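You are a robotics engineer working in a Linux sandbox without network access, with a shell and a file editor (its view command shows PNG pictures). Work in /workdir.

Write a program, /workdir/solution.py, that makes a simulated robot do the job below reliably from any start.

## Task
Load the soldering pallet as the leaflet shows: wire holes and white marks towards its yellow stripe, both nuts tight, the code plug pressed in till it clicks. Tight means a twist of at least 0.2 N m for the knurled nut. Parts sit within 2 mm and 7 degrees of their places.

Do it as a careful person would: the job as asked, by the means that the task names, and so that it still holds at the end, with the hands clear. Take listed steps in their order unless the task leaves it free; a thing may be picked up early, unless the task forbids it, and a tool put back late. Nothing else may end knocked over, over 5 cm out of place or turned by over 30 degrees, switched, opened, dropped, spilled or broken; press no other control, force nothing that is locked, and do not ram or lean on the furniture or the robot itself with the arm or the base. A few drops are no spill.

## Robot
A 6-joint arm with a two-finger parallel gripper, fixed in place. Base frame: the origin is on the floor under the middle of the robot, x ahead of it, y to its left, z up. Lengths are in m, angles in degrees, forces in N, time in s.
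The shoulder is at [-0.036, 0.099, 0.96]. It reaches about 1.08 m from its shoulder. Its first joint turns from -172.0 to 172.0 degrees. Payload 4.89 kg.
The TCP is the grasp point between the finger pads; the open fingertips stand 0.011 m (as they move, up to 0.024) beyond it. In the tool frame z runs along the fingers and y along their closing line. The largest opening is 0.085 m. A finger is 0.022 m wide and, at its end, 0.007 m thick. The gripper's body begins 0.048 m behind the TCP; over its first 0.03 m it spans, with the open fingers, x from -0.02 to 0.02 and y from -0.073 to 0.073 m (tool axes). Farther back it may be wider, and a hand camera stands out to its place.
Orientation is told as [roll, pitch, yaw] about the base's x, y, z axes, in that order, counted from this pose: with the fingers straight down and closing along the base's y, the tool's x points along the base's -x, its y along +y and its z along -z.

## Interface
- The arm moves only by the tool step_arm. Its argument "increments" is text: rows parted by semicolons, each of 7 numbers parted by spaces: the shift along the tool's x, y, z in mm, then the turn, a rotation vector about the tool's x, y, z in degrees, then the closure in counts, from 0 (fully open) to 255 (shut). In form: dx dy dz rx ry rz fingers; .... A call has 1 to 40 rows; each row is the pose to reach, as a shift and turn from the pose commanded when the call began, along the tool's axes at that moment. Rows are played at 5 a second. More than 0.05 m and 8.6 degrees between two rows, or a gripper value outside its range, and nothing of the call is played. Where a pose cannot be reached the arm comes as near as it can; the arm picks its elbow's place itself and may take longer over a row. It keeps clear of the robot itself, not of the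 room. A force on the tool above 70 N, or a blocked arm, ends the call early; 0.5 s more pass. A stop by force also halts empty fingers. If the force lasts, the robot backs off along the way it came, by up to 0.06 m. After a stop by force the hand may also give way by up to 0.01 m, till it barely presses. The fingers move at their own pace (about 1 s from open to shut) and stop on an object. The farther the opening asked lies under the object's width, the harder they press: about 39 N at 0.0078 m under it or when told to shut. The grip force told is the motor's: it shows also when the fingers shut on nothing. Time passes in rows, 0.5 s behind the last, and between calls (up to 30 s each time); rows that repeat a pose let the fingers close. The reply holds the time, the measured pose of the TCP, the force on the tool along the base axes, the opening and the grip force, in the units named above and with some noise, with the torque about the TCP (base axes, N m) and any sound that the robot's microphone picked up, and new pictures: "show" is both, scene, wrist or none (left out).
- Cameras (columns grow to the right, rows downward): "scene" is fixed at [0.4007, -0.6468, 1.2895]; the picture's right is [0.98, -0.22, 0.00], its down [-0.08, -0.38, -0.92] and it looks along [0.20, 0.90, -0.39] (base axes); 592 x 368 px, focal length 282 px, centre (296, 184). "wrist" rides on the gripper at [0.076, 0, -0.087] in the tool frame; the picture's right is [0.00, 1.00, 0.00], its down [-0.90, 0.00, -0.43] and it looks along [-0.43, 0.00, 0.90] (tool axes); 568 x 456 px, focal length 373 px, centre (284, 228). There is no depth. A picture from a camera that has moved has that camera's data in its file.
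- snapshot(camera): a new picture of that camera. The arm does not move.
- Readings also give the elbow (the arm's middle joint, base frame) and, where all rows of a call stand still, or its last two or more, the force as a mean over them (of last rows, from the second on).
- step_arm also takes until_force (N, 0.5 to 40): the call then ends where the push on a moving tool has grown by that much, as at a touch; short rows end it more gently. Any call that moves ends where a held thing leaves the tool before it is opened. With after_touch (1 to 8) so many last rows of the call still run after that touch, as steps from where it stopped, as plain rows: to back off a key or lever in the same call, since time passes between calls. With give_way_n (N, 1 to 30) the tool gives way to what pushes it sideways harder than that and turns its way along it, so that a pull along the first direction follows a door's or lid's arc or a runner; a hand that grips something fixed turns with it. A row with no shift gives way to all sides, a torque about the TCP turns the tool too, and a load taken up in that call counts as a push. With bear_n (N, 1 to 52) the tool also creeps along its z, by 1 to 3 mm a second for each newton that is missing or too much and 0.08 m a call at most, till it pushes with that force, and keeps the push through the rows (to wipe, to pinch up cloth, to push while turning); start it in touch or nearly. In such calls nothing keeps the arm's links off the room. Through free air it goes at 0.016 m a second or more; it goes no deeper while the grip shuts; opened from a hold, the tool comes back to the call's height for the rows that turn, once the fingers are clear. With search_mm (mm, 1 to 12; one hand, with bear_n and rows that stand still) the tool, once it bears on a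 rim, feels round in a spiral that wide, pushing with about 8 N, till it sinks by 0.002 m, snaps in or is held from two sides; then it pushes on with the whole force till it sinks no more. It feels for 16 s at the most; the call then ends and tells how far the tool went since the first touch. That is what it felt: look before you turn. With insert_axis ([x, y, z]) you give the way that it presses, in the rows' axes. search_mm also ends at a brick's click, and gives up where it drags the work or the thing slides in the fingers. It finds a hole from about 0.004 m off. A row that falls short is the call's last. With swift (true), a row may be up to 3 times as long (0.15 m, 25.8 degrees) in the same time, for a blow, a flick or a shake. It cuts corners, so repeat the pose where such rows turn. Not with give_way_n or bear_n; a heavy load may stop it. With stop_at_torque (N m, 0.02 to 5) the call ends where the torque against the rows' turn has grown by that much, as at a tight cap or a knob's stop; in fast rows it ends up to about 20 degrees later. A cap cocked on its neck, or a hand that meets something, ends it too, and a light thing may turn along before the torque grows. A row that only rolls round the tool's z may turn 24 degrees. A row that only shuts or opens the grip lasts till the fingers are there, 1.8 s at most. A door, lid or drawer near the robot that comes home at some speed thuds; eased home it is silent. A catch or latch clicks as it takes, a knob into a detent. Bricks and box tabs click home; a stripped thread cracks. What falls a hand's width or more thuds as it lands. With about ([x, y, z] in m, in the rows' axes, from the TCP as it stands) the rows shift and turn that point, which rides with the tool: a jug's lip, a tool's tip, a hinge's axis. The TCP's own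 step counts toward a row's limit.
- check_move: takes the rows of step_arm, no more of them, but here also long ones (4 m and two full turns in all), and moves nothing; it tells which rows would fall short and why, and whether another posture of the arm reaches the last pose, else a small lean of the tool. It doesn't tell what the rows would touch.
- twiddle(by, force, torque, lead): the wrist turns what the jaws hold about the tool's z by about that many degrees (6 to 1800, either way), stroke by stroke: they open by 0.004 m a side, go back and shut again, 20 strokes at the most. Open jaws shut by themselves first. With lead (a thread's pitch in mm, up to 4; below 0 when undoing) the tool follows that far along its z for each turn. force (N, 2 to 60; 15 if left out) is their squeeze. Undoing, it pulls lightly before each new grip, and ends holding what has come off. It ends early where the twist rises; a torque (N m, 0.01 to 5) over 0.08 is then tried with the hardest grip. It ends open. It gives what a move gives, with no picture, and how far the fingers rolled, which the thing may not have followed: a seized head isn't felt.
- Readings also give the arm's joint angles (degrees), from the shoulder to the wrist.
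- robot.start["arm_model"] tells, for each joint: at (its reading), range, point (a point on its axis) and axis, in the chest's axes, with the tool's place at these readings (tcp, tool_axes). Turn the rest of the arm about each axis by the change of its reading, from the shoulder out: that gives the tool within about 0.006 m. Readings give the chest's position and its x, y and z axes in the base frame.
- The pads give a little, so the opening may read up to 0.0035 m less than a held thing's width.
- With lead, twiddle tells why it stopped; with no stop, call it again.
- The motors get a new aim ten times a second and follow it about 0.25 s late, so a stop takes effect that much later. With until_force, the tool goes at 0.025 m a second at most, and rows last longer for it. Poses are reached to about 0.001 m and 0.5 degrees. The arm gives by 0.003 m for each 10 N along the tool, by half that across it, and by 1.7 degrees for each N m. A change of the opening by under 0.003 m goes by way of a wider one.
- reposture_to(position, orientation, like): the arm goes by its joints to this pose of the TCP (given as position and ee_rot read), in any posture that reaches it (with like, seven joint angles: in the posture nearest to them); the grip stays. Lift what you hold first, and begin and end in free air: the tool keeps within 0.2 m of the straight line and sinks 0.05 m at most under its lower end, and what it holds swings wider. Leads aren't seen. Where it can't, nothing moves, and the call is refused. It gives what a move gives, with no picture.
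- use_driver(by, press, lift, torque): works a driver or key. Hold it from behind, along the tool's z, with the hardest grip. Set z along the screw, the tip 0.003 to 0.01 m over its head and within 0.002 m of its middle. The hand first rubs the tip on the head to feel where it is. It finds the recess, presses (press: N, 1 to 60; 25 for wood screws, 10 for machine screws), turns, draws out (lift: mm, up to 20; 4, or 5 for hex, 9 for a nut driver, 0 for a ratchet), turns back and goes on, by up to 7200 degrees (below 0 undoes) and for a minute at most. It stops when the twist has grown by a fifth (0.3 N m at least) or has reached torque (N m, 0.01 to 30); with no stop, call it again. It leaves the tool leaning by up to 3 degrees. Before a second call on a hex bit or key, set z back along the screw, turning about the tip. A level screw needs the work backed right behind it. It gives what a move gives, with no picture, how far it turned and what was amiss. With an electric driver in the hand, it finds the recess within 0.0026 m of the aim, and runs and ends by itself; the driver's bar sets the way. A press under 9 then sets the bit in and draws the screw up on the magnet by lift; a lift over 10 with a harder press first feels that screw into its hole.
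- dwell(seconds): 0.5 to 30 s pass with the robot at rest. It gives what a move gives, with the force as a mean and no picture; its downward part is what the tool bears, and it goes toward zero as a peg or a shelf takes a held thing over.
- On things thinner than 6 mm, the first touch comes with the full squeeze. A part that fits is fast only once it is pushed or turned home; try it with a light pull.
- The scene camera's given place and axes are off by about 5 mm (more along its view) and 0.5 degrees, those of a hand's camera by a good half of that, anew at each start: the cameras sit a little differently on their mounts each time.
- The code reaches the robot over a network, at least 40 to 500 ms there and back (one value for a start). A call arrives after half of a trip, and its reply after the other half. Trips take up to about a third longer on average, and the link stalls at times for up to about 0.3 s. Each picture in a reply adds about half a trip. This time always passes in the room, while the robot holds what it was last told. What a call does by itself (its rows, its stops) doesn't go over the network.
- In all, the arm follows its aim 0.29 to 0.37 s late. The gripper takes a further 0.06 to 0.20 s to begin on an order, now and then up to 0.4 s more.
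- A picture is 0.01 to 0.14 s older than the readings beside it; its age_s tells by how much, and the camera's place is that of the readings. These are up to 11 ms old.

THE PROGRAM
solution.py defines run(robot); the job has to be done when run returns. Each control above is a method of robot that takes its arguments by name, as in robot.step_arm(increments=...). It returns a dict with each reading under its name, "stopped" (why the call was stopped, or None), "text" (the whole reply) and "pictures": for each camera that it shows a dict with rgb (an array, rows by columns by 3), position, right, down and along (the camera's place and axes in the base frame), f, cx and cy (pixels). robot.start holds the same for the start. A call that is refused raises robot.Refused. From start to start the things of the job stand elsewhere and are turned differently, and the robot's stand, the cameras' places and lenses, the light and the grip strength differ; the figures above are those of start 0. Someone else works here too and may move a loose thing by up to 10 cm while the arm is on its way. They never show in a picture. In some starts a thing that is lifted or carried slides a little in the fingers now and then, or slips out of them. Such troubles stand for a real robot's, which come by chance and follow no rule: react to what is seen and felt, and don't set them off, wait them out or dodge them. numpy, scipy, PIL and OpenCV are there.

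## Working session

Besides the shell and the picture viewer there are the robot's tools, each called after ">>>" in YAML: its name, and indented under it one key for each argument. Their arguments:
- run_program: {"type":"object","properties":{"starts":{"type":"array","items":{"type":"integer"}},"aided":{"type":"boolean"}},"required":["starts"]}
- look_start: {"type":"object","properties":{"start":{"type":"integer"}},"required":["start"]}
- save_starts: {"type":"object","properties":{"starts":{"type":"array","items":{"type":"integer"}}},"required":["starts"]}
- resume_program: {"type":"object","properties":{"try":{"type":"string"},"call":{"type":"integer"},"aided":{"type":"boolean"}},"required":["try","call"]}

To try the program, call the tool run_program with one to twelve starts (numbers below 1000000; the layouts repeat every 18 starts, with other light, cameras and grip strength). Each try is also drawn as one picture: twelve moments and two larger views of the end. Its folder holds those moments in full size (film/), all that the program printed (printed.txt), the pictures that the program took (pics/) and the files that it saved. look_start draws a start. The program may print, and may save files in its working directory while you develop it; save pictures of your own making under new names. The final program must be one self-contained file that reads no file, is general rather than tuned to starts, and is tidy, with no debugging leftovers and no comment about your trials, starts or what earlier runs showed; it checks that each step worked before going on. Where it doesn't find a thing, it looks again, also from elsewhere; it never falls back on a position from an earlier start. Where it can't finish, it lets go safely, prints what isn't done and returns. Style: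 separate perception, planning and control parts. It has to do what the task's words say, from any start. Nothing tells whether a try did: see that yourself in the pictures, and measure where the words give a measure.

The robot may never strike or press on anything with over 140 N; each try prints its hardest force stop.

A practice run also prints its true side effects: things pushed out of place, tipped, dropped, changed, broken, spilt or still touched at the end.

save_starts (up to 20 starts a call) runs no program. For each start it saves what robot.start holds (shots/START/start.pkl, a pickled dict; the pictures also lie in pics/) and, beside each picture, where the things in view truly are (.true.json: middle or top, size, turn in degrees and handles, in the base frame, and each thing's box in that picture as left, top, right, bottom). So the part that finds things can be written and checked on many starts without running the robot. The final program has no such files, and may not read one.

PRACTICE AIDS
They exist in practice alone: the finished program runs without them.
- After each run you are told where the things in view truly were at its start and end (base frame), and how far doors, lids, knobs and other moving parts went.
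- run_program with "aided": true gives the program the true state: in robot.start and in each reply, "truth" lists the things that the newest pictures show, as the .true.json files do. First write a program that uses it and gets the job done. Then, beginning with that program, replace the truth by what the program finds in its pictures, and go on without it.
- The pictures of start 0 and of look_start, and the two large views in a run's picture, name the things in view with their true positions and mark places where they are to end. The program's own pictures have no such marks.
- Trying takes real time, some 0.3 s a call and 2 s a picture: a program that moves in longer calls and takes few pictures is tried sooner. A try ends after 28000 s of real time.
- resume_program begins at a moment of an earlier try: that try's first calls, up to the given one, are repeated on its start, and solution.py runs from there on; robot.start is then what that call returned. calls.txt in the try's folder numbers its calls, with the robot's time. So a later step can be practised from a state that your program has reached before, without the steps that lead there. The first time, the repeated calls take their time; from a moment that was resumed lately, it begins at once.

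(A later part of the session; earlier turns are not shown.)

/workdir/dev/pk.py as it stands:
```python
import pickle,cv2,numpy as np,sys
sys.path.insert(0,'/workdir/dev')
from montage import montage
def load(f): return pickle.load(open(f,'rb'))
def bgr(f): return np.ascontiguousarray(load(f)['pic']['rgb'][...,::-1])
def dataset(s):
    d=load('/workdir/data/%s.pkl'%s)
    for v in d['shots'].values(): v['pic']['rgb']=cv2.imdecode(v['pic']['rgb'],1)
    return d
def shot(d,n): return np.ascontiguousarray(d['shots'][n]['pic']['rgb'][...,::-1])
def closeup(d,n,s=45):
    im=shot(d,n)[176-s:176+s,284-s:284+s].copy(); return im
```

```bash
cd /workdir && cat dev/src/20_view.py dev/runs.py; cat dev/lib.py | head -60
```

```text
# ======================================================================================
# Perception
# ======================================================================================

def ramp(values, zero, one):
    return np.clip((values - zero) / (one - zero), 0, 1)


def blur(image, sigma):
    return cv2.GaussianBlur(image, (0, 0), sigma)


def chroma(rgb):
    """Colour without brightness as complex numbers: the angle is hue, the size saturation."""
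    red, green, blue = np.moveaxis(rgb, -1, 0)
    return (((red - green) / 2 ** 0.5 + 1j * (red + green - 2 * blue) / 6 ** 0.5)
            / (rgb.mean(axis=-1) + 8)).astype(np.complex64)


def lookup(image, pixels, outside=0):
    """The picture's values at pixel places (n, m, 2)."""
    return cv2.remap(image, np.ascontiguousarray(pixels, np.float32), None, cv2.INTER_LINEAR,
                     borderValue=outside)


@dataclass
class Camera:
    """What has been learned about the hand camera: its mount and its colour cast."""
    mount: np.ndarray = field(default_factory=CAMERA_MOUNT.copy)
    gains: np.ndarray = field(default_factory=lambda: np.ones(3, np.float32))
    table_light: float = 120.0

    def balance(self, rgb):
        """Sets the gains so that the table, the commonest warm grey, has no colour."""
        colours = blur(rgb.astype(np.float32), 2)[::3, ::3].reshape(-1, 3)
        colours = colours[(colours.min(axis=1) > 40) & (colours.max(axis=1) < 235)]
        tints = chroma(colours)
        counts, xs, ys = np.histogram2d(tints.real, tints.imag, 60, [[-0.3, 0.3], [-0.2, 0.4]])
        counts = ndimage.gaussian_filter(counts, 1.2)
        peaks = np.argwhere((counts == ndimage.maximum_filter(counts, 5))
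                            & (counts > 0.3 * counts.max()))
        i, j = peaks[np.argmax(peaks[:, 1])]
        alike = np.abs(tints - complex(xs[i] + 0.005, ys[j] + 0.005)) < 0.03
        table = np.median(colours[alike], axis=0)
        self.gains, self.table_light = (table.mean() / table).astype(np.float32), table.mean()


def relative_light(rgb, clear, usual):
    """Brightness, as a share of that of the table nearby."""
    light = blur(rgb.mean(axis=-1), 0.6)
    table = ((np.abs(chroma(blur(rgb, 2))) < 0.035) * clear * (light > 25)).astype(np.float32)
    sums = cv2.resize(np.dstack([table * light, table]), None, fx=1 / 8, fy=1 / 8,
                      interpolation=cv2.INTER_AREA)
    sums = blur(sums, 4) + 0.1 * sums.mean(axis=(0, 1)) + [1e-3 * usual, 1e-3]
    return light / cv2.resize((sums[..., 0] / sums[..., 1]).astype(np.float32), light.shape[::-1])


def classify(view):
    """For each paint: how surely each pixel of the view shows it, from 0 to 1."""
    rgb = view.rgb.astype(np.float32) * view.camera.gains
    tint, light = chroma(blur(rgb, 0.7)), relative_light(rgb, view.clear, view.camera.table_light)
    strength = np.abs(tint)
    reach = (view.eye[2] - TABLE - 0.015) / max(-view.pose[2, 2], 0.6)

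    def hue(middle, width, weak, strong):
        off = np.abs(np.angle(tint * np.complex64(np.exp(-1j * np.radians(middle))), deg=True))
        return ramp(off, width + 6, width - 6) * ramp(strength, weak, strong)

    def filtered(image, operation, size):
        """A morphological filter whose window has that size on the table."""
        side = int(np.clip(size * view.f / reach, 3, 120)) | 1
        return cv2.morphologyEx(image, operation, np.ones((side, side), np.uint8))

    # White, grey and black look a little blue beside the warm table.
    neutral = ramp(-chroma(blur(rgb, 1.2)).imag, 0.025, 0.065) * ramp(strength, 0.34, 0.22)
    black = ramp(light, 0.9, 0.6) * np.maximum(
        neutral, ramp(light, 0.35, 0.2) * ramp(strength, 0.34, 0.22))
    green, blue = hue(185, 48, 0.08, 0.24), hue(-107, 25, 0.18, 0.42)

    needed = 0.48 - 0.25 * ramp(light, 0.7, 1.2)
    red = hue(18, 26, 0.65 * needed, 1.35 * needed)

    needed = 0.3 + 0.12 * ramp(light, 1.0, 0.5) - 0.15 * ramp(light, 1.2, 1.8)
    gold = hue(82, 26, needed - 0.12, needed + 0.12)
    glare = ramp(view.rgb[..., 0].astype(np.float32), 225, 245)
    sheen = neutral * ramp(light, 1.15, 1.35) * filtered(gold, cv2.MORPH_DILATE, 16 * MM)

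    ridge = ramp(light / (filtered(light, cv2.MORPH_OPEN, 32 * MM) + 0.02), 1.05, 1.25)
    narrow = 1 - filtered(neutral, cv2.MORPH_OPEN, 32 * MM)

    greenness = np.maximum(-tint.real, 0)
    greenness_around = filtered(greenness, cv2.MORPH_CLOSE, 7 * MM)
    return {
        "green": green, "blue": blue, "red": red, "black": black,
        "gold": np.maximum(gold, 0.7 * np.maximum(glare, sheen)),
        "brown": hue(36, 26, 0.08, 0.18) * ramp(strength, 0.7, 0.55),
        "near blue": neutral * filtered(blue, cv2.MORPH_DILATE, 12 * MM),
        "hole": ramp(light / (filtered(light, cv2.MORPH_CLOSE, 10 * MM) + 0.02), 0.85, 0.55),
        "bore": (ramp(greenness / (greenness_around + 0.01), 0.85, 0.55)
                 * ramp(greenness_around, 0.12, 0.24)),
        "grey": neutral * ramp(light, 0.2, 0.45),
        "white": neutral * ramp(light, 0.5, 0.9),
        "metal": neutral * np.maximum(ridge, narrow) * ramp(light, 0.4, 0.7),
        "shank": 0.5 - 0.5 * red,
        "rest": np.maximum(black, 0.5 * green),
        "table": (1 - neutral) * (1 - 0.5 * ramp(strength, 0.1, 0.2)),
        "sheet": 0.6 - 0.6 * (1 - neutral) * ramp(strength, 0.2, 0.1),
        "pin": np.float32(0.5)}


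class View:
    """A picture of the hand camera, with the tool pose that it was taken from."""

    def __init__(self, picture, tool, gap, camera):
        self.camera, self.tool, self.gap, self.f = camera, tool, gap, float(picture["f"])
        self.centre = float(picture["cx"]) - 0.5, float(picture["cy"]) - 0.5
        self.rgb = np.ascontiguousarray(picture["rgb"], np.uint8)

    @property
    def pose(self):
        return self.tool @ self.camera.mount

    @property
    def eye(self):
        return self.pose[:3, 3]

    def pixels(self, local):
        """Where points given in the camera's frame appear."""
        scale = self.f / np.maximum(local[..., 2], 0.01)
        return np.stack([local[..., i] * scale + self.centre[i] for i in (0, 1)], axis=-1)

    def project(self, points):
        return self.pixels(apply(inverse(self.pose), points))

    @cached_property
    def clear(self):
        """1 where the fingers are not in the way."""
        mask = np.ones(self.rgb.shape[:2], np.uint8)
        knuckles = [(np.array([-0.02, side * 0.04 - 0.035, -0.07]),
                     np.array([0.02, side * 0.04 + 0.035, -0.045])) for side in (-1, 1)]
        for low, high in finger_boxes(self.gap) + knuckles:
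            corners = np.array(list(product(*zip(low, high))))
            pixels = self.pixels(apply(inverse(self.camera.mount), corners))
            cv2.fillConvexPoly(mask, cv2.convexHull(np.round(pixels).astype(np.int32)), 0)
        return cv2.erode(mask, np.ones((7, 7), np.uint8), borderValue=0)

    @cached_property
    def _paints(self):
        """A byte for each paint and pixel; 128 says nothing."""
        return {name: (128.5 + (254 * sure - 127) * self.clear).astype(np.uint8)
                for name, sure in classify(self).items()}

    def evidence(self, paint, pixels):
        """From -1 to 1: what the picture says for that paint at pixel places (n, m, 2)."""
        return (lookup(self._paints[paint], pixels, 128).astype(np.float32) - 128) / 127


from lib import *
import pickle,os
SH={s.name:s for s in (PALLET,TERMINAL,RELAY,BOARD,BAR,NUT,PLUG,LEAFLET,*FURNISHINGS)}
TN={'clamp bar':'clamp bar','board':'relay board','knurled nut':'knurled nut','screw terminal':'screw terminal','relay':'cube relay','code plug':'code plug','pallet':'soldering pallet'}
def rundir(r): return sorted(glob.glob('/workdir/runs/*_start%s'%r))[-1] if str(r).isdigit() else '/workdir/runs/'+r
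def load(r):
    d=rundir(r); V=pickle.load(open(d+'/views.pkl','rb'))
    if isinstance(V,dict): 
        fs=sorted(glob.glob(d+'/pics/*_wrist.png'),key=lambda f:int(os.path.basename(f).split('_')[0]))[1:]
        for v,f in zip(V['views'],fs): v['file']=f
        return V['views']
    return V
def calls(r): return pickle.load(open(rundir(r)+'/views.pkl','rb'))['calls']
def mkview(v,cam=None):
    p=dict(v['pic'])
    p['rgb']=cv2.imdecode(p['rgb'],1) if 'rgb' in p else cv2.imread(v['file'])[...,::-1]
    w=View(p,v['tool'],v['gap'],cam or Camera(v['mount'].copy(),v['gains'],v['light'])); return w
def things(v): return [Thing(SH[n],T.copy()) for n,T in v['things']]
def truth(v,shape,c):
    ts=[t for t in (v['truth'] or []) if t['name']==TN[shape.name]]
    return min(ts,key=lambda t:np.linalg.norm(c-t['centre'])) if ts else None
def mm(v): return '(%s)'%' '.join('%5.1f'%(x*1000) for x in v)
def rv(T): return '[%s]'%' '.join('%5.1f'%x for x in Rotation.from_matrix(T[:3,:3]).as_rotvec(degrees=True))
def tile(ims,n,path):
    h=max(i.shape[0] for i in ims); w=max(i.shape[1] for i in ims)
    ims=[cv2.copyMakeBorder(i,0,h-i.shape[0],0,w-i.shape[1],0) for i in ims]; ims+=[ims[0]*0]*(-len(ims)%n)
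    cv2.imwrite(path,np.vstack([np.hstack(ims[i:i+n]) for i in range(0,len(ims),n)]))
import sys,glob,time
sys.path.insert(0,'/workdir/dev')
from pk import *
exec(''.join(open(f).read() for f in sorted(glob.glob('/workdir/dev/src/*.py'))),globals())
SETS=[18,19,20,21,22,23,24,25,26,27,28,29,30,31,14,33,34,17]
def views_of(d):
    cam=Camera(); cam.balance(d['shots']['over0']['pic']['rgb'])
    return cam,{n:View(v['pic'],v['tool'],v['gap'],cam) for n,v in d['shots'].items()}
def paintmap(v):
    out=np.zeros(v.rgb.shape,np.float32)
    for n,c in dict(green=(0,200,0),gold=(0,200,255),red=(0,0,255),brown=(40,70,120),blue=(255,60,0),black=(120,0,120),grey=(90,90,90),metal=(165,165,165)).items():
        out+=v.paint(n)[...,None]*np.array(c,np.float32)
    return (np.clip(out,0,255)*(0.4+0.6*v.clear[...,None])).astype(np.uint8)
def bgrv(v): return np.ascontiguousarray(np.clip(v.rgb[...,::-1],0,255).astype(np.uint8))
def draw(v,shape,T,scale=1,crop=None,col=(255,0,255),im=None,matches=False):
    if im is None:
        im=bgrv(v)
        if scale!=1: im=cv2.resize(im,None,fx=scale,fy=scale,interpolation=cv2.INTER_CUBIC)
    m=match_edges(shape,T,v,2)
    if m:
        px=v.project(apply(T,m.points))
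        for p in px:
            q=((p+.5)*scale-.5)
            cv2.circle(im,(int(round(q[0]*8)),int(round(q[1]*8))),6,col,-1,cv2.LINE_AA,3)
    if crop:
        c=np.round((v.project(apply(T,shape.middle))+.5)*scale).astype(int); s=int(crop*scale)
        im=cv2.copyMakeBorder(im,s,s,s,s,0); c=np.clip(c,0,np.array(im.shape[1::-1])-2*s); im=im[c[1]:c[1]+2*s,c[0]:c[0]+2*s]
    return im
def tr(d,name): return [t for t in d['truth'] if t['name']==name]
def yawof(T): return np.degrees(np.arctan2(T[1,0],T[0,0]))
def rectify(v,T,origin,ex,ey,w,h,res=0.2):
    """plane patch in part frame (mm)"""
    u,vv=np.meshgrid(np.arange(w/res+1)*res,np.arange(h/res+1)*res)
    P=(np.array(origin)+u[...,None]*np.array(ex)+vv[...,None]*np.array(ey))*MM
    px=v.project(apply(T,P.reshape(-1,3))).reshape(u.shape+(2,))
    return lookup(v.rgb,px),lookup(v.clear,px)
def grid(im,x0,y0,res,step=5,flip=False):
    im=np.ascontiguousarray(np.clip(im[...,::-1],0,255).astype(np.uint8))
    for x in np.arange(np.ceil(x0/step)*step,x0+im.shape[1]*res,step):
        c=int(round((x-x0)/res)); cv2.line(im,(c,0),(c,6),(0,255,255),1); cv2.putText(im,'%d'%x,(c-8,18),0,.35,(0,255,255))
    for y in np.arange(np.ceil(y0/step)*step,y0+im.shape[0]*res,step):
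        c=int(round((y-y0)/res)); cv2.line(im,(0,c),(6,c),(0,255,255),1); cv2.putText(im,'%d'%y,(8,c+4),0,.35,(0,255,255))
    return im
```

```bash
cd /workdir && awk '$1>660 && $1<770' runs/013_start4/log.txt | cut -c1-230; echo; awk '$1>400 && $1<530' runs/013_start15/log.txt | cut -c1-200; echo; awk '$1>700 && $1<760' runs/013_start17/log.txt | cut -c1-220; head -5 runs/013_start4/calls.txt; grep -h "NOT in\|GONE\|bear (10" runs/013*/log.txt | cut -c1-200
```

```text
   673  in place clamp bar v[95, 96, 97] e0.76 a0.59 w0.89 (-0.2 -0.3 0.4) [-3.5 0.0 0.1]  true:(0.1 -0.2 -0.4) tilt 0/0 yaw 90.0/-90.0
   687 identify knurled nut v[98, 99, 100] lead 0.38 e0.80 a0.93 at (-102.9 -154.9 6.1) tilt 0  true:(0.2 -0.1 0.1) tilt 0/0 yaw -34.0/-34.6
   687  pick D  c0.3 w26 tip(-0.0 0.0 4.6) tilt 0>0 play 7/4
   701 !! Setback: the fingers didn't close on the knurled nut as they should.
   718   GONE knurled nut [106, 103, 105, 104] e0.03 a-1.00 view 0.96 (0.3 -1.7 -0.0)  true:(9.2 -53.1 0.1) tilt 0/0 yaw -16.0/-34.6
   718 stock v103-106 nut:1.68 plug:1.54 nut:1.56 missing []
   731  in place clamp bar v[107, 108, 109] e0.75 a0.59 w0.89 (-0.3 -0.2 0.7) [-2.7 -0.1 0.0]  true:(0.2 -0.0 -0.4) tilt 0/0 yaw 90.0/-90.0
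   744 identify knurled nut v[110, 111, 112] lead 0.46 e0.90 a0.89 at (119.8 -252.0 5.9) tilt 0  true:(0.0 0.0 -0.1) tilt 0/0 yaw 115.0/-6.2
   744  pick D  c0.2 w26 tip(-0.0 0.0 4.6) tilt 0>0 play 7/4
   763  lifted gap 26.1 grip 16

   414  lifted gap 19.2 grip 21
   419  in hand v61 e0.75 a0.44 moved (0.0 0.0 -0.3) [-0.0 -0.0 0.0] gap 19.2  true:(-0.4 -0.7 0.5) tilt 1/0 yaw -91.0/-89.9
   423  in hand v62 e0.82 a0.23 moved (0.0 -0.0 0.4) [-0.0 -0.0 0.0] gap 19.2  true:(0.3 -0.4 -0.3) tilt 1/0 yaw -90.0/-89.9
   426  over off(0.2 -0.8 8.5) [-0.1 0.2 -0.0] F[-0.4, -0.3, 0.0] gap 19.2
   428   touch touch_down off(-0.4 -0.1 -0.1) [-0.1 0.1 -0.0] F[1.1, 0.3, 0.8] gap 19.2 short 3.1 
   428  let go off(-0.4 -0.1 -0.1) [-0.1 0.1 -0.0] F[1.1, 0.3, 0.8] gap 19.2
   432  in place relay v[63] e0.97 a0.72 w0.87 (-0.5 -0.2 0.0) [-0.0 -0.0 -0.4]  true:(-0.2 -0.0 -0.0) tilt 0/0 yaw -90.0/-90.0
   446 identify relay v[64, 65, 66] lead 0.95 e0.84 a0.57 at (102.1 -44.5 10.7) tilt 0  true:(0.1 0.5 -0.3) tilt 0/0 yaw -75.0/-75.5
   446  pick D  c1.1 w19 tip(0.0 -0.1 9.4) tilt 0>0 play 7/2
   463  lifted gap 18.7 grip 20
   466  in hand v68 e0.80 a0.58 moved (0.0 0.2 0.2) [0.0 0.0 0.0] gap 18.7  true:(-0.1 0.6 -0.2) tilt 0/0 yaw -90.0/-90.2
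   469  in hand v69 e0.88 a0.55 moved (0.0 0.1 0.0) [0.0 -0.0 0.0] gap 18.7  true:(-0.8 0.2 -0.7) tilt 0/0 yaw -90.0/-90.2
   472  over off(-0.1 -0.0 9.1) [0.5 -0.3 -0.2] F[0.0, 0.2, -0.6] gap 18.7
   475   touch touch_down off(-0.5 -0.5 -0.4) [0.4 -0.3 -0.2] F[0.1, 0.0, 0.8] gap 18.7 short 2.7 
   475  let go off(-0.5 -0.5 -0.4) [0.4 -0.3 -0.2] F[0.1, 0.0, 0.8] gap 18.7
   479  in place relay v[70] e0.95 a0.72 w0.87 (-0.3 -0.4 0.0) [-0.0 -0.0 -0.1]  true:(-0.2 -0.0 0.0) tilt 0/0 yaw -90.0/-90.0
   490  in place relay v[71, 72, 73] e0.84 a0.54 w0.80 (-0.2 -0.7 -0.0) [-1.1 0.1 -0.3]  true:(-0.4 -0.0 -0.0) tilt 0/0 yaw -90.0/-90.0
   490  in place screw terminal v[71, 72, 73] e0.95 a0.88 w0.82 (0.3 -0.2 0.2) [1.1 0.2 -0.1]  true:(-0.1 -0.0 -0.0) tilt 0/0 yaw -90.0/-90.0
   490  in place screw terminal v[71, 72, 73] e0.91 a0.85 w0.80 (-0.3 0.5 -0.0) [1.7 1.0 0.2]  true:(-0.1 -0.0 -0.0) tilt 0/0 yaw -90.0/-90.0
   490  in place relay v[71, 72, 73] e0.86 a0.56 w0.81 (-0.1 -0.4 -0.1) [-0.1 -0.6 -0.5]  true:(-0.3 -0.0 -0.0) tilt 0/0 yaw -90.0/-90.0
   490  in place screw terminal v[71, 72, 73] e0.95 a0.84 w0.81 (-0.1 0.1 0.1) [-0.4 -0.5 -0.6]  true:(-0.2 -0.0 -0.0) tilt 0/0 yaw -90.0/-90.0
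   490  in place relay v[71, 72, 73] e0.87 a0.51 w0.79 (-0.0 0.1 -0.2) [-1.2 -1.5 -0.4]  true:(-0.2 -0.0 -0.0) tilt 0/0 yaw -90.0/-90.0
   504 identify board v[74, 75, 76] lead 0.35 e0.90 a0.99 at (-106.8 -117.5 11.7) tilt 170  true:(0.1 0.5 -0.3) tilt 170/170 yaw 101.0/101.2
   504  pick A70  c6.9 w64 tip(-0.1 0.0 -3.9) tilt 54>50 play 7/7
   526  lifted gap 64.0 grip 27

   702  in hand v81 e0.94 a0.86 moved (-0.1 0.1 -0.3) [0.0 -0.1 0.2] gap 46.0  true:(0.2 0.6 -0.2) tilt 0/0 yaw -91.0/-90.7
   706  in hand v82 e0.95 a0.86 moved (-0.0 0.0 0.0) [0.0 -0.0 -0.0] gap 46.0  true:(-0.6 0.4 -0.0) tilt 0/0 yaw -91.0/-90.7
   710  over off(0.3 0.8 12.5) [0.0 -0.1 0.2] F[-0.1, -0.7, -0.3] gap 46.0
   713   touch touch_down off(0.0 0.0 2.1) [-0.1 -0.1 0.1] F[-1.2, 1.0, -0.8] gap 46.0 short 5.1 
   730   bear (10,) off(2.1 -1.5 -1.7) [-0.3 -0.4 -1.9] F[7.9, 3.4, 7.5] gap 46.0 None the tool went since the first touch: [-0.0017, -0.0021, -0.0017]
   731   eased off(2.1 -1.6 -1.7) [-0.3 -0.4 -1.9] F[9.0, 4.6, 0.3] gap 46.0
   731  let go off(2.1 -1.6 -1.7) [-0.3 -0.4 -1.9] F[9.0, 4.6, 0.3] gap 46.0
   736  NOT in place board v[83] e0.97 a0.86 w0.98 (1.9 -1.6 0.0) [0.0 -0.0 -0.6]  true:(1.8 2.2 -0.2) tilt 0/0 yaw -91.0/-90.3
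   754 identify board v[84, 85, 86] lead 0.15 e0.88 a0.67 at (-1.1 69.9 32.1) tilt 0  true:(0.3 0.1 0.1) tilt 0/0 yaw -91.0/-90.9
   754  pick D  c1.0 w46 tip(0.0 0.0 -4.3) tilt 0>0 play 7/4
1 1.1 s step_arm
2 4.5 s step_arm
3 5.5 s step_arm
4 9.0 s step_arm
5 10.9 s step_arm
   308   bear (10,) off(0.3 -0.7 -0.1) [0.6 0.1 -0.1] F[0.8, 0.1, 0.7] gap 18.8 stopped in row the tool went since the first touch: [-0.0014, -0.0009, -0.0048]
   367   bear (10,) off(0.3 -0.8 -0.1) [0.6 1.0 -0.0] F[1.0, 1.5, 0.1] gap 18.6 stopped in row the tool went since the first touch: [-0.001, -0.0012, 0.0003]
   552   bear (10,) off(-0.5 0.2 -0.4) [0.2 -0.3 0.6] F[-1.0, -0.4, 0.0] gap 46.2 stopped in row the tool went since the first touch: [0.0005, 0.0004, -0.0001]
   752   bear (10,) off(0.1 -0.1 -0.6) [-0.0 -0.2 -0.1] F[0.7, 0.0, -1.4] gap 18.2 stopped in row the tool went since the first touch: [-0.0008, 0.0, -0.0079]
   137   bear (10,) off(0.4 -0.1 -0.0) [0.2 1.0 0.4] F[-0.5, 0.6, -0.1] gap 12.4 stopped in row the tool went since the first touch: [-0.0008, -0.0012, 0.0002]
   192   bear (10,) off(0.1 -0.2 -0.8) [0.4 -0.2 -0.1] F[1.1, -0.3, 0.2] gap 12.5 stopped in row the tool went since the first touch: [0.0012, 0.0009, -0.0058]
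   307   bear (10,) off(0.1 -0.0 -0.3) [0.3 0.8 0.4] F[-0.3, 0.3, 0.3] gap 12.6 stopped in row the tool went since the first touch: [-0.0001, -0.0011, 0.0002]
   423   bear (10,) off(0.1 0.4 -0.0) [-0.1 0.1 0.0] F[0.1, 0.4, 1.1] gap 18.7 stopped in row the tool went since the first touch: [-0.0008, -0.0008, -0.0052]
   618   bear (10,) off(-0.3 -0.6 -4.7) [0.8 0.2 -0.1] F[0.4, -1.3, 0.9] gap 46.1 stopped in row the tool went since the first touch: [-0.0012, -0.0003, -0.0046]
  1876   GONE pallet [150] e0.90 a0.82 view 0.46 (-2.6 -0.4 -0.0)  true:(2.3 0.1 -0.0) tilt 0/0 yaw -93.0/-91.0
  1907   GONE pallet [157] e0.90 a0.81 view 0.53 (-2.9 -0.1 0.0)  true:(2.3 0.1 -0.0) tilt 0/0 yaw -93.0/-91.0
  1938   GONE pallet [164] e0.89 a0.82 view 0.52 (-2.8 -0.2 0.0)  true:(2.3 0.1 -0.0) tilt 0/0 yaw -93.0/-91.0
  1973   GONE pallet [171] e0.90 a0.82 view 0.53 (-2.8 -0.3 -0.0)  true:(2.3 0.1 -0.0) tilt 0/0 yaw -93.0/-91.0
  2006   GONE pallet [178] e0.90 a0.82 view 0.53 (-2.9 -0.2 -0.0)  true:(2.3 0.1 -0.0) tilt 0/0 yaw -93.0/-91.0
  2043   GONE pallet [185] e0.90 a0.83 view 0.53 (-2.8 -0.3 -0.0)  true:(2.3 0.1 -0.0) tilt 0/0 yaw -93.0/-91.0
   277   bear (10,) off(-0.4 -0.3 -0.0) [0.1 0.2 0.4] F[0.8, 0.2, 0.4] gap 12.4 stopped in row the tool went since the first touch: [0.0003, -0.0004, -0.0051]
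   334   bear (10,) off(0.4 0.4 -0.5) [0.2 0.3 0.2] F[0.0, 1.4, 0.6] gap 18.8 stopped in row the tool went since the first touch: [-0.0006, -0.0004, -0.005]
   450   bear (10,) off(-1.1 -0.2 -0.8) [0.0 -0.9 -0.1] F[0.1, 0.7, 1.0] gap 18.6 stopped in row the tool went since the first touch: [-0.0002, 0.0013, 0.0001]
  1635   GONE pallet [152] e0.34 a0.67 view 0.51 (-2.9 -0.3 -0.0)  true:(3.6 -0.2 -0.0) tilt 0/0 yaw -92.0/-89.9
  1667   GONE pallet [159] e0.43 a0.77 view 0.56 (-3.9 0.4 0.0)  true:(3.6 -0.2 -0.0) tilt 0/0 yaw -92.0/-89.9
  1700   GONE pallet [166] e0.88 a0.78 view 0.56 (-3.6 0.1 -0.0)  true:(3.6 -0.2 -0.0) tilt 0/0 yaw -92.0/-89.9
  1732   GONE pallet [173] e0.86 a0.78 view 0.56 (-3.5 0.2 -0.0)  true:(3.6 -0.2 -0.0) tilt 0/0 yaw -92.0/-89.9
  1764   GONE pallet [180] e0.53 a0.77 view 0.56 (-3.8 0.1 -0.0)  true:(3.6 -0.2 -0.0) tilt 0/0 yaw -92.0/-89.9
  1796   GONE pallet [187] e0.74 a0.77 view 0.56 (-3.7 0.0 -0.0)  true:(3.6 -0.2 -0.0) tilt 0/0 yaw -92.0/-89.9
   299   bear (10,) off(-0.7 0.3 -0.5) [0.5 -0.8 0.1] F[0.0, -1.2, 0.2] gap 12.4 stopped in row the tool went since the first touch: [0.0002, 0.0011, 0.0002]
   426   bear (10,) off(-1.0 -0.5 1.7) [0.7 -0.6 -0.4] F[0.9, 0.4, 0.9] gap 12.4 stopped in row the tool went since the first touch: [-0.0011, 0.0012, 0.0002]
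   591   bear (10,) off(-0.1 0.1 0.8) [-0.5 0.0 -0.3] F[-0.6, 0.5, -0.2] gap 18.9 stopped in row the tool went since the first touch: [-0.0001, 0.0002, -0.0049]
   830  NOT in place clamp bar v[107] e0.89 a0.98 w0.77 (2.0 -0.4 -0.0) [-0.0 0.0 -0.2]  true:(0.1 0.1 -0.4) tilt 0/0 yaw 90.0/-90.1
  2007   GONE pallet [170] e0.89 a0.80 view 0.47 (-2.2 -0.1 0.0)  true:(1.9 -0.3 0.0) tilt 0/0 yaw -92.0/-91.3
  2038   GONE pallet [177] e0.89 a0.82 view 0.56 (-2.3 0.4 0.0)  true:(1.9 -0.3 0.0) tilt 0/0 yaw -92.0/-91.3
  2069   GONE pallet [184] e0.88 a0.81 view 0.56 (-2.0 0.5 -0.0)  true:(1.9 -0.3 0.0) tilt 0/0 yaw -92.0/-91.3
  2100   GONE pallet [191] e0.90 a0.81 view 0.56 (-2.4 0.3 0.0)  true:(1.9 -0.3 0.0) tilt 0/0 yaw -92.0/-91.3
  2132   GONE pallet [198] e0.88 a0.80 view 0.56 (-2.2 0.5 -0.0)  true:(1.9 -0.3 0.0) tilt 0/0 yaw -92.0/-91.3
  2162   GONE pallet [205] e0.89 a0.80 view 0.56 (-2.1 0.4 0.0)  true:(1.9 -0.3 0.0) tilt 0/0 yaw -92.0/-91.3
   263   bear (10,) off(-0.2 0.4 -0.3) [-0.1 -0.2 -0.3] F[-0.1, -0.3, 0.1] gap 12.5 stopped in row the tool went since the first touch: [-0.0007, 0.0005, -0.0051]
   377   bear (10,) off(-0.4 0.8 -0.0) [-0.1 -0.6 -0.2] F[-0.7, -1.5, -0.4] gap 19.0 stopped in row the tool went since the first touch: [0.0008, 0.0006, -0.0045]
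  1121   bear (10,) off(-0.6 -0.4 -0.7) [0.6 0.0 0.2] F[0.7, 0.1, 0.4] gap 45.8 stopped in row the tool went since the first touch: [-0.0008, 0.0007, -0.0007]
  1192   bear (10,) off(-0.1 0.3 -0.6) [0.5 0.0 0.4] F[-0.4, -1.6, 0.0] gap 18.0 stopped in row the tool went since the first touch: [-0.0005, -0.0001, -0.0005]
  2183   GONE pallet [272] e0.29 a0.50 view 0.46 (-2.0 -1.2 0.0)  true:(4.9 -0.1 -0.0) tilt 0/0 yaw -92.0/-90.0
  2214   GONE pallet [279] e0.36 a0.64 view 0.57 (-3.7 0.1 0.0)  true:(4.9 -0.1 -0.0) tilt 0/0 yaw -92.0/-90.0
  2244   GONE pallet [286] e0.35 a0.59 view 0.56 (-2.8 0.5 -0.0)  true:(4.9 -0.1 -0.0) tilt 0/0 yaw -92.0/-90.0
  2274   GONE pallet [293] e0.30 a0.62 view 0.56 (-3.4 -0.1 0.0)  true:(4.9 -0.1 -0.0) tilt 0/0 yaw -92.0/-90.0
  2304   GONE pallet [300] e0.26 a0.54 view 0.55 (-2.2 0.7 -0.0)  true:(4.9 -0.1 -0.0) tilt 0/0 yaw -92.0/-90.0
  2335   GONE pallet [307] e0.43 a0.77 view 0.56 (-4.5 -0.0 -0.0)  true:(4.9 -0.1 -0.0) tilt 0/0 yaw -92.0/-90.0
   256   bear (10,) off(-0.6 -0.5 0.5) [1.2 -0.1 -0.0] F[0.4, 0.6, 0.1] gap 12.6 stopped in row the tool went since the first touch: [-0.0009, 0.0009, 0.0001]
   426   bear (10,) off(0.3 0.1 -0.2) [0.3 0.0 0.0] F[-0.3, 0.1, -0.8] gap 18.7 stopped in row the tool went since the first touch: [-0.0004, 0.0004, -0.0049]
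   553   bear (10,) off(-0.7 -0.5 -0.3) [0.5 -0.6 -0.2] F[1.5, -0.9, 0.1] gap 18.7 stopped in row the tool went since the first touch: [-0.0011, 0.0012, -0.0047]
   623   bear (10,) off(0.5 -0.4 0.3) [1.7 -1.1 -0.1] F[-4.4, 2.4, 7.7] gap 19.1 None the tool went since the first touch: [-0.0019, -0.0001, 0.0]
   630  NOT in place relay v[70] e0.93 a0.73 w0.82 (1.4 -1.1 -0.0) [-0.0 0.0 -0.8]  true:(0.9 0.9 0.0) tilt 0/0 yaw -91.0/-90.0
   730   bear (10,) off(2.1 -1.5 -1.7) [-0.3 -0.4 -1.9] F[7.9, 3.4, 7.5] gap 46.0 None the tool went since the first touch: [-0.0017, -0.0021, -0.0017]
   736  NOT in place board v[83] e0.97 a0.86 w0.98 (1.9 -1.6 0.0) [0.0 -0.0 -0.6]  true:(1.8 2.2 -0.2) tilt 0/0 yaw -91.0/-90.3
   995  NOT in place clamp bar v[114] e0.91 a0.97 w0.78 (1.8 -0.8 0.0) [0.0 0.0 0.0]  true:(1.1 -0.1 -0.4) tilt 0/0 yaw 90.0/-90.2
  1300  NOT in place knurled nut v[140] e0.67 a0.91 w0.96 (1.2 -0.8 -0.0) [0.0 -0.0 15.0]  true:(0.7 -0.2 -3.0) tilt 0/0 yaw 152.0/-90.2
   179   bear (10,) off(-0.2 0.7 3.4) [-0.6 -0.9 0.4] F[-0.8, -0.5, 1.9] gap 12.5 stopped in row the tool went since the first touch: [0.0008, 0.0009, 0.0002]
   184   bear (10,) off(0.6 -0.5 3.2) [0.4 -0.4 -0.1] F[1.3, -0.1, 1.2] gap 12.5 stopped in row the tool went since the first touch: [-0.0014, -0.001, 0.0]
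   207   bear (10,) off(0.4 -0.3 -0.1) [-0.2 0.3 0.4] F[-0.3, 1.2, -0.1] gap 12.5 stopped in row the tool went since the first touch: [-0.0004, -0.001, -0.0048]
   365   bear (10,) off(0.4 0.5 -0.3) [-0.1 0.9 0.0] F[-1.6, 0.4, 1.3] gap 18.9 stopped in row the tool went since the first touch: [0.0007, -0.0009, 0.0001]
   643  NOT in place clamp bar v[91] e0.83 a0.97 w0.80 (2.1 0.3 0.0) [-0.0 0.0 0.1]  true:(-0.0 -0.0 -0.4) tilt 0/0 yaw 90.0/-90.0
   718   GONE knurled nut [106, 103, 105, 104] e0.03 a-1.00 view 0.96 (0.3 -1.7 -0.0)  true:(9.2 -53.1 0.1) tilt 0/0 yaw -16.0/-34.6
  2395   GONE pallet [190] e0.88 a0.77 view 0.53 (-3.2 -0.1 -0.0)  true:(3.4 -0.5 -0.0) tilt 0/0 yaw -93.0/-91.9
  2425   GONE pallet [197] e0.89 a0.78 view 0.57 (-3.0 -0.2 -0.0)  true:(3.4 -0.5 -0.0) tilt 0/0 yaw -93.0/-91.9
  2454   GONE pallet [204] e0.87 a0.78 view 0.56 (-3.3 -0.3 -0.0)  true:(3.4 -0.5 -0.0) tilt 0/0 yaw -93.0/-91.9
  2484   GONE pallet [211] e0.89 a0.78 view 0.57 (-3.1 -0.1 -0.0)  true:(3.4 -0.5 -0.0) tilt 0/0 yaw -93.0/-91.9
  2514   GONE pallet [218] e0.90 a0.78 view 0.57 (-3.0 -0.2 0.0)  true:(3.4 -0.5 -0.0) tilt 0/0 yaw -93.0/-91.9
  2544   GONE pallet [225] e0.90 a0.79 view 0.57 (-3.0 -0.2 -0.0)  true:(3.4 -0.5 -0.0) tilt 0/0 yaw -93.0/-91.9
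   164   bear (10,) off(0.1 -0.0 0.2) [0.5 1.0 0.7] F[0.2, 0.7, 1.3] gap 12.5 stopped in row the tool went since the first touch: [-0.0003, -0.0011, 0.0002]
   430   bear (10,) off(-0.4 -0.2 0.1) [0.3 -0.8 -0.2] F[0.4, -0.3, 0.0] gap 19.0 stopped in row the tool went since the first touch: [-0.0007, 0.0011, 0.0002]
   789   bear (10,) off(-0.3 -0.9 0.6) [-0.3 -0.1 -0.2] F[0.5, -0.5, 1.1] gap 17.9 stopped in row the tool went since the first touch: [-0.0014, -0.0002, -0.0081]
   794  NOT in place clamp bar v[89] e0.89 a0.99 w0.79 (2.1 -0.5 -0.0) [-0.0 0.0 -0.1]  true:(1.0 -1.4 -0.4) tilt 0/0 yaw -90.0/-90.0
   191   bear (10,) off(0.2 0.3 -0.1) [-0.2 0.2 0.3] F[0.3, -0.3, 2.2] gap 12.3 stopped in row the tool went since the first touch: [-0.0004, 0.0004, -0.0051]
   250   bear (10,) off(-0.2 0.3 -0.6) [-0.0 -0.3 0.0] F[0.2, -0.2, 1.4] gap 12.3 stopped in row the tool went since the first touch: [-0.0017, 0.0006, -0.006]
   306   bear (10,) off(0.2 -0.2 0.5) [-0.5 0.2 0.8] F[0.3, 0.4, 1.3] gap 18.9 stopped in row the tool went since the first touch: [0.0011, -0.001, -0.0052]
   359   bear (10,) off(-0.2 -0.1 0.6) [0.4 0.3 0.1] F[0.9, 0.0, 1.8] gap 18.6 stopped in row the tool went since the first touch: [-0.0007, -0.0009, -0.0053]
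  1240  NOT in place knurled nut v[160] e0.58 a0.92 w0.96 (0.2 -1.7 -0.0) [0.0 0.0 -2.1]  true:(1.1 -0.7 -3.1) tilt 0/0 yaw 83.0/-90.1
```

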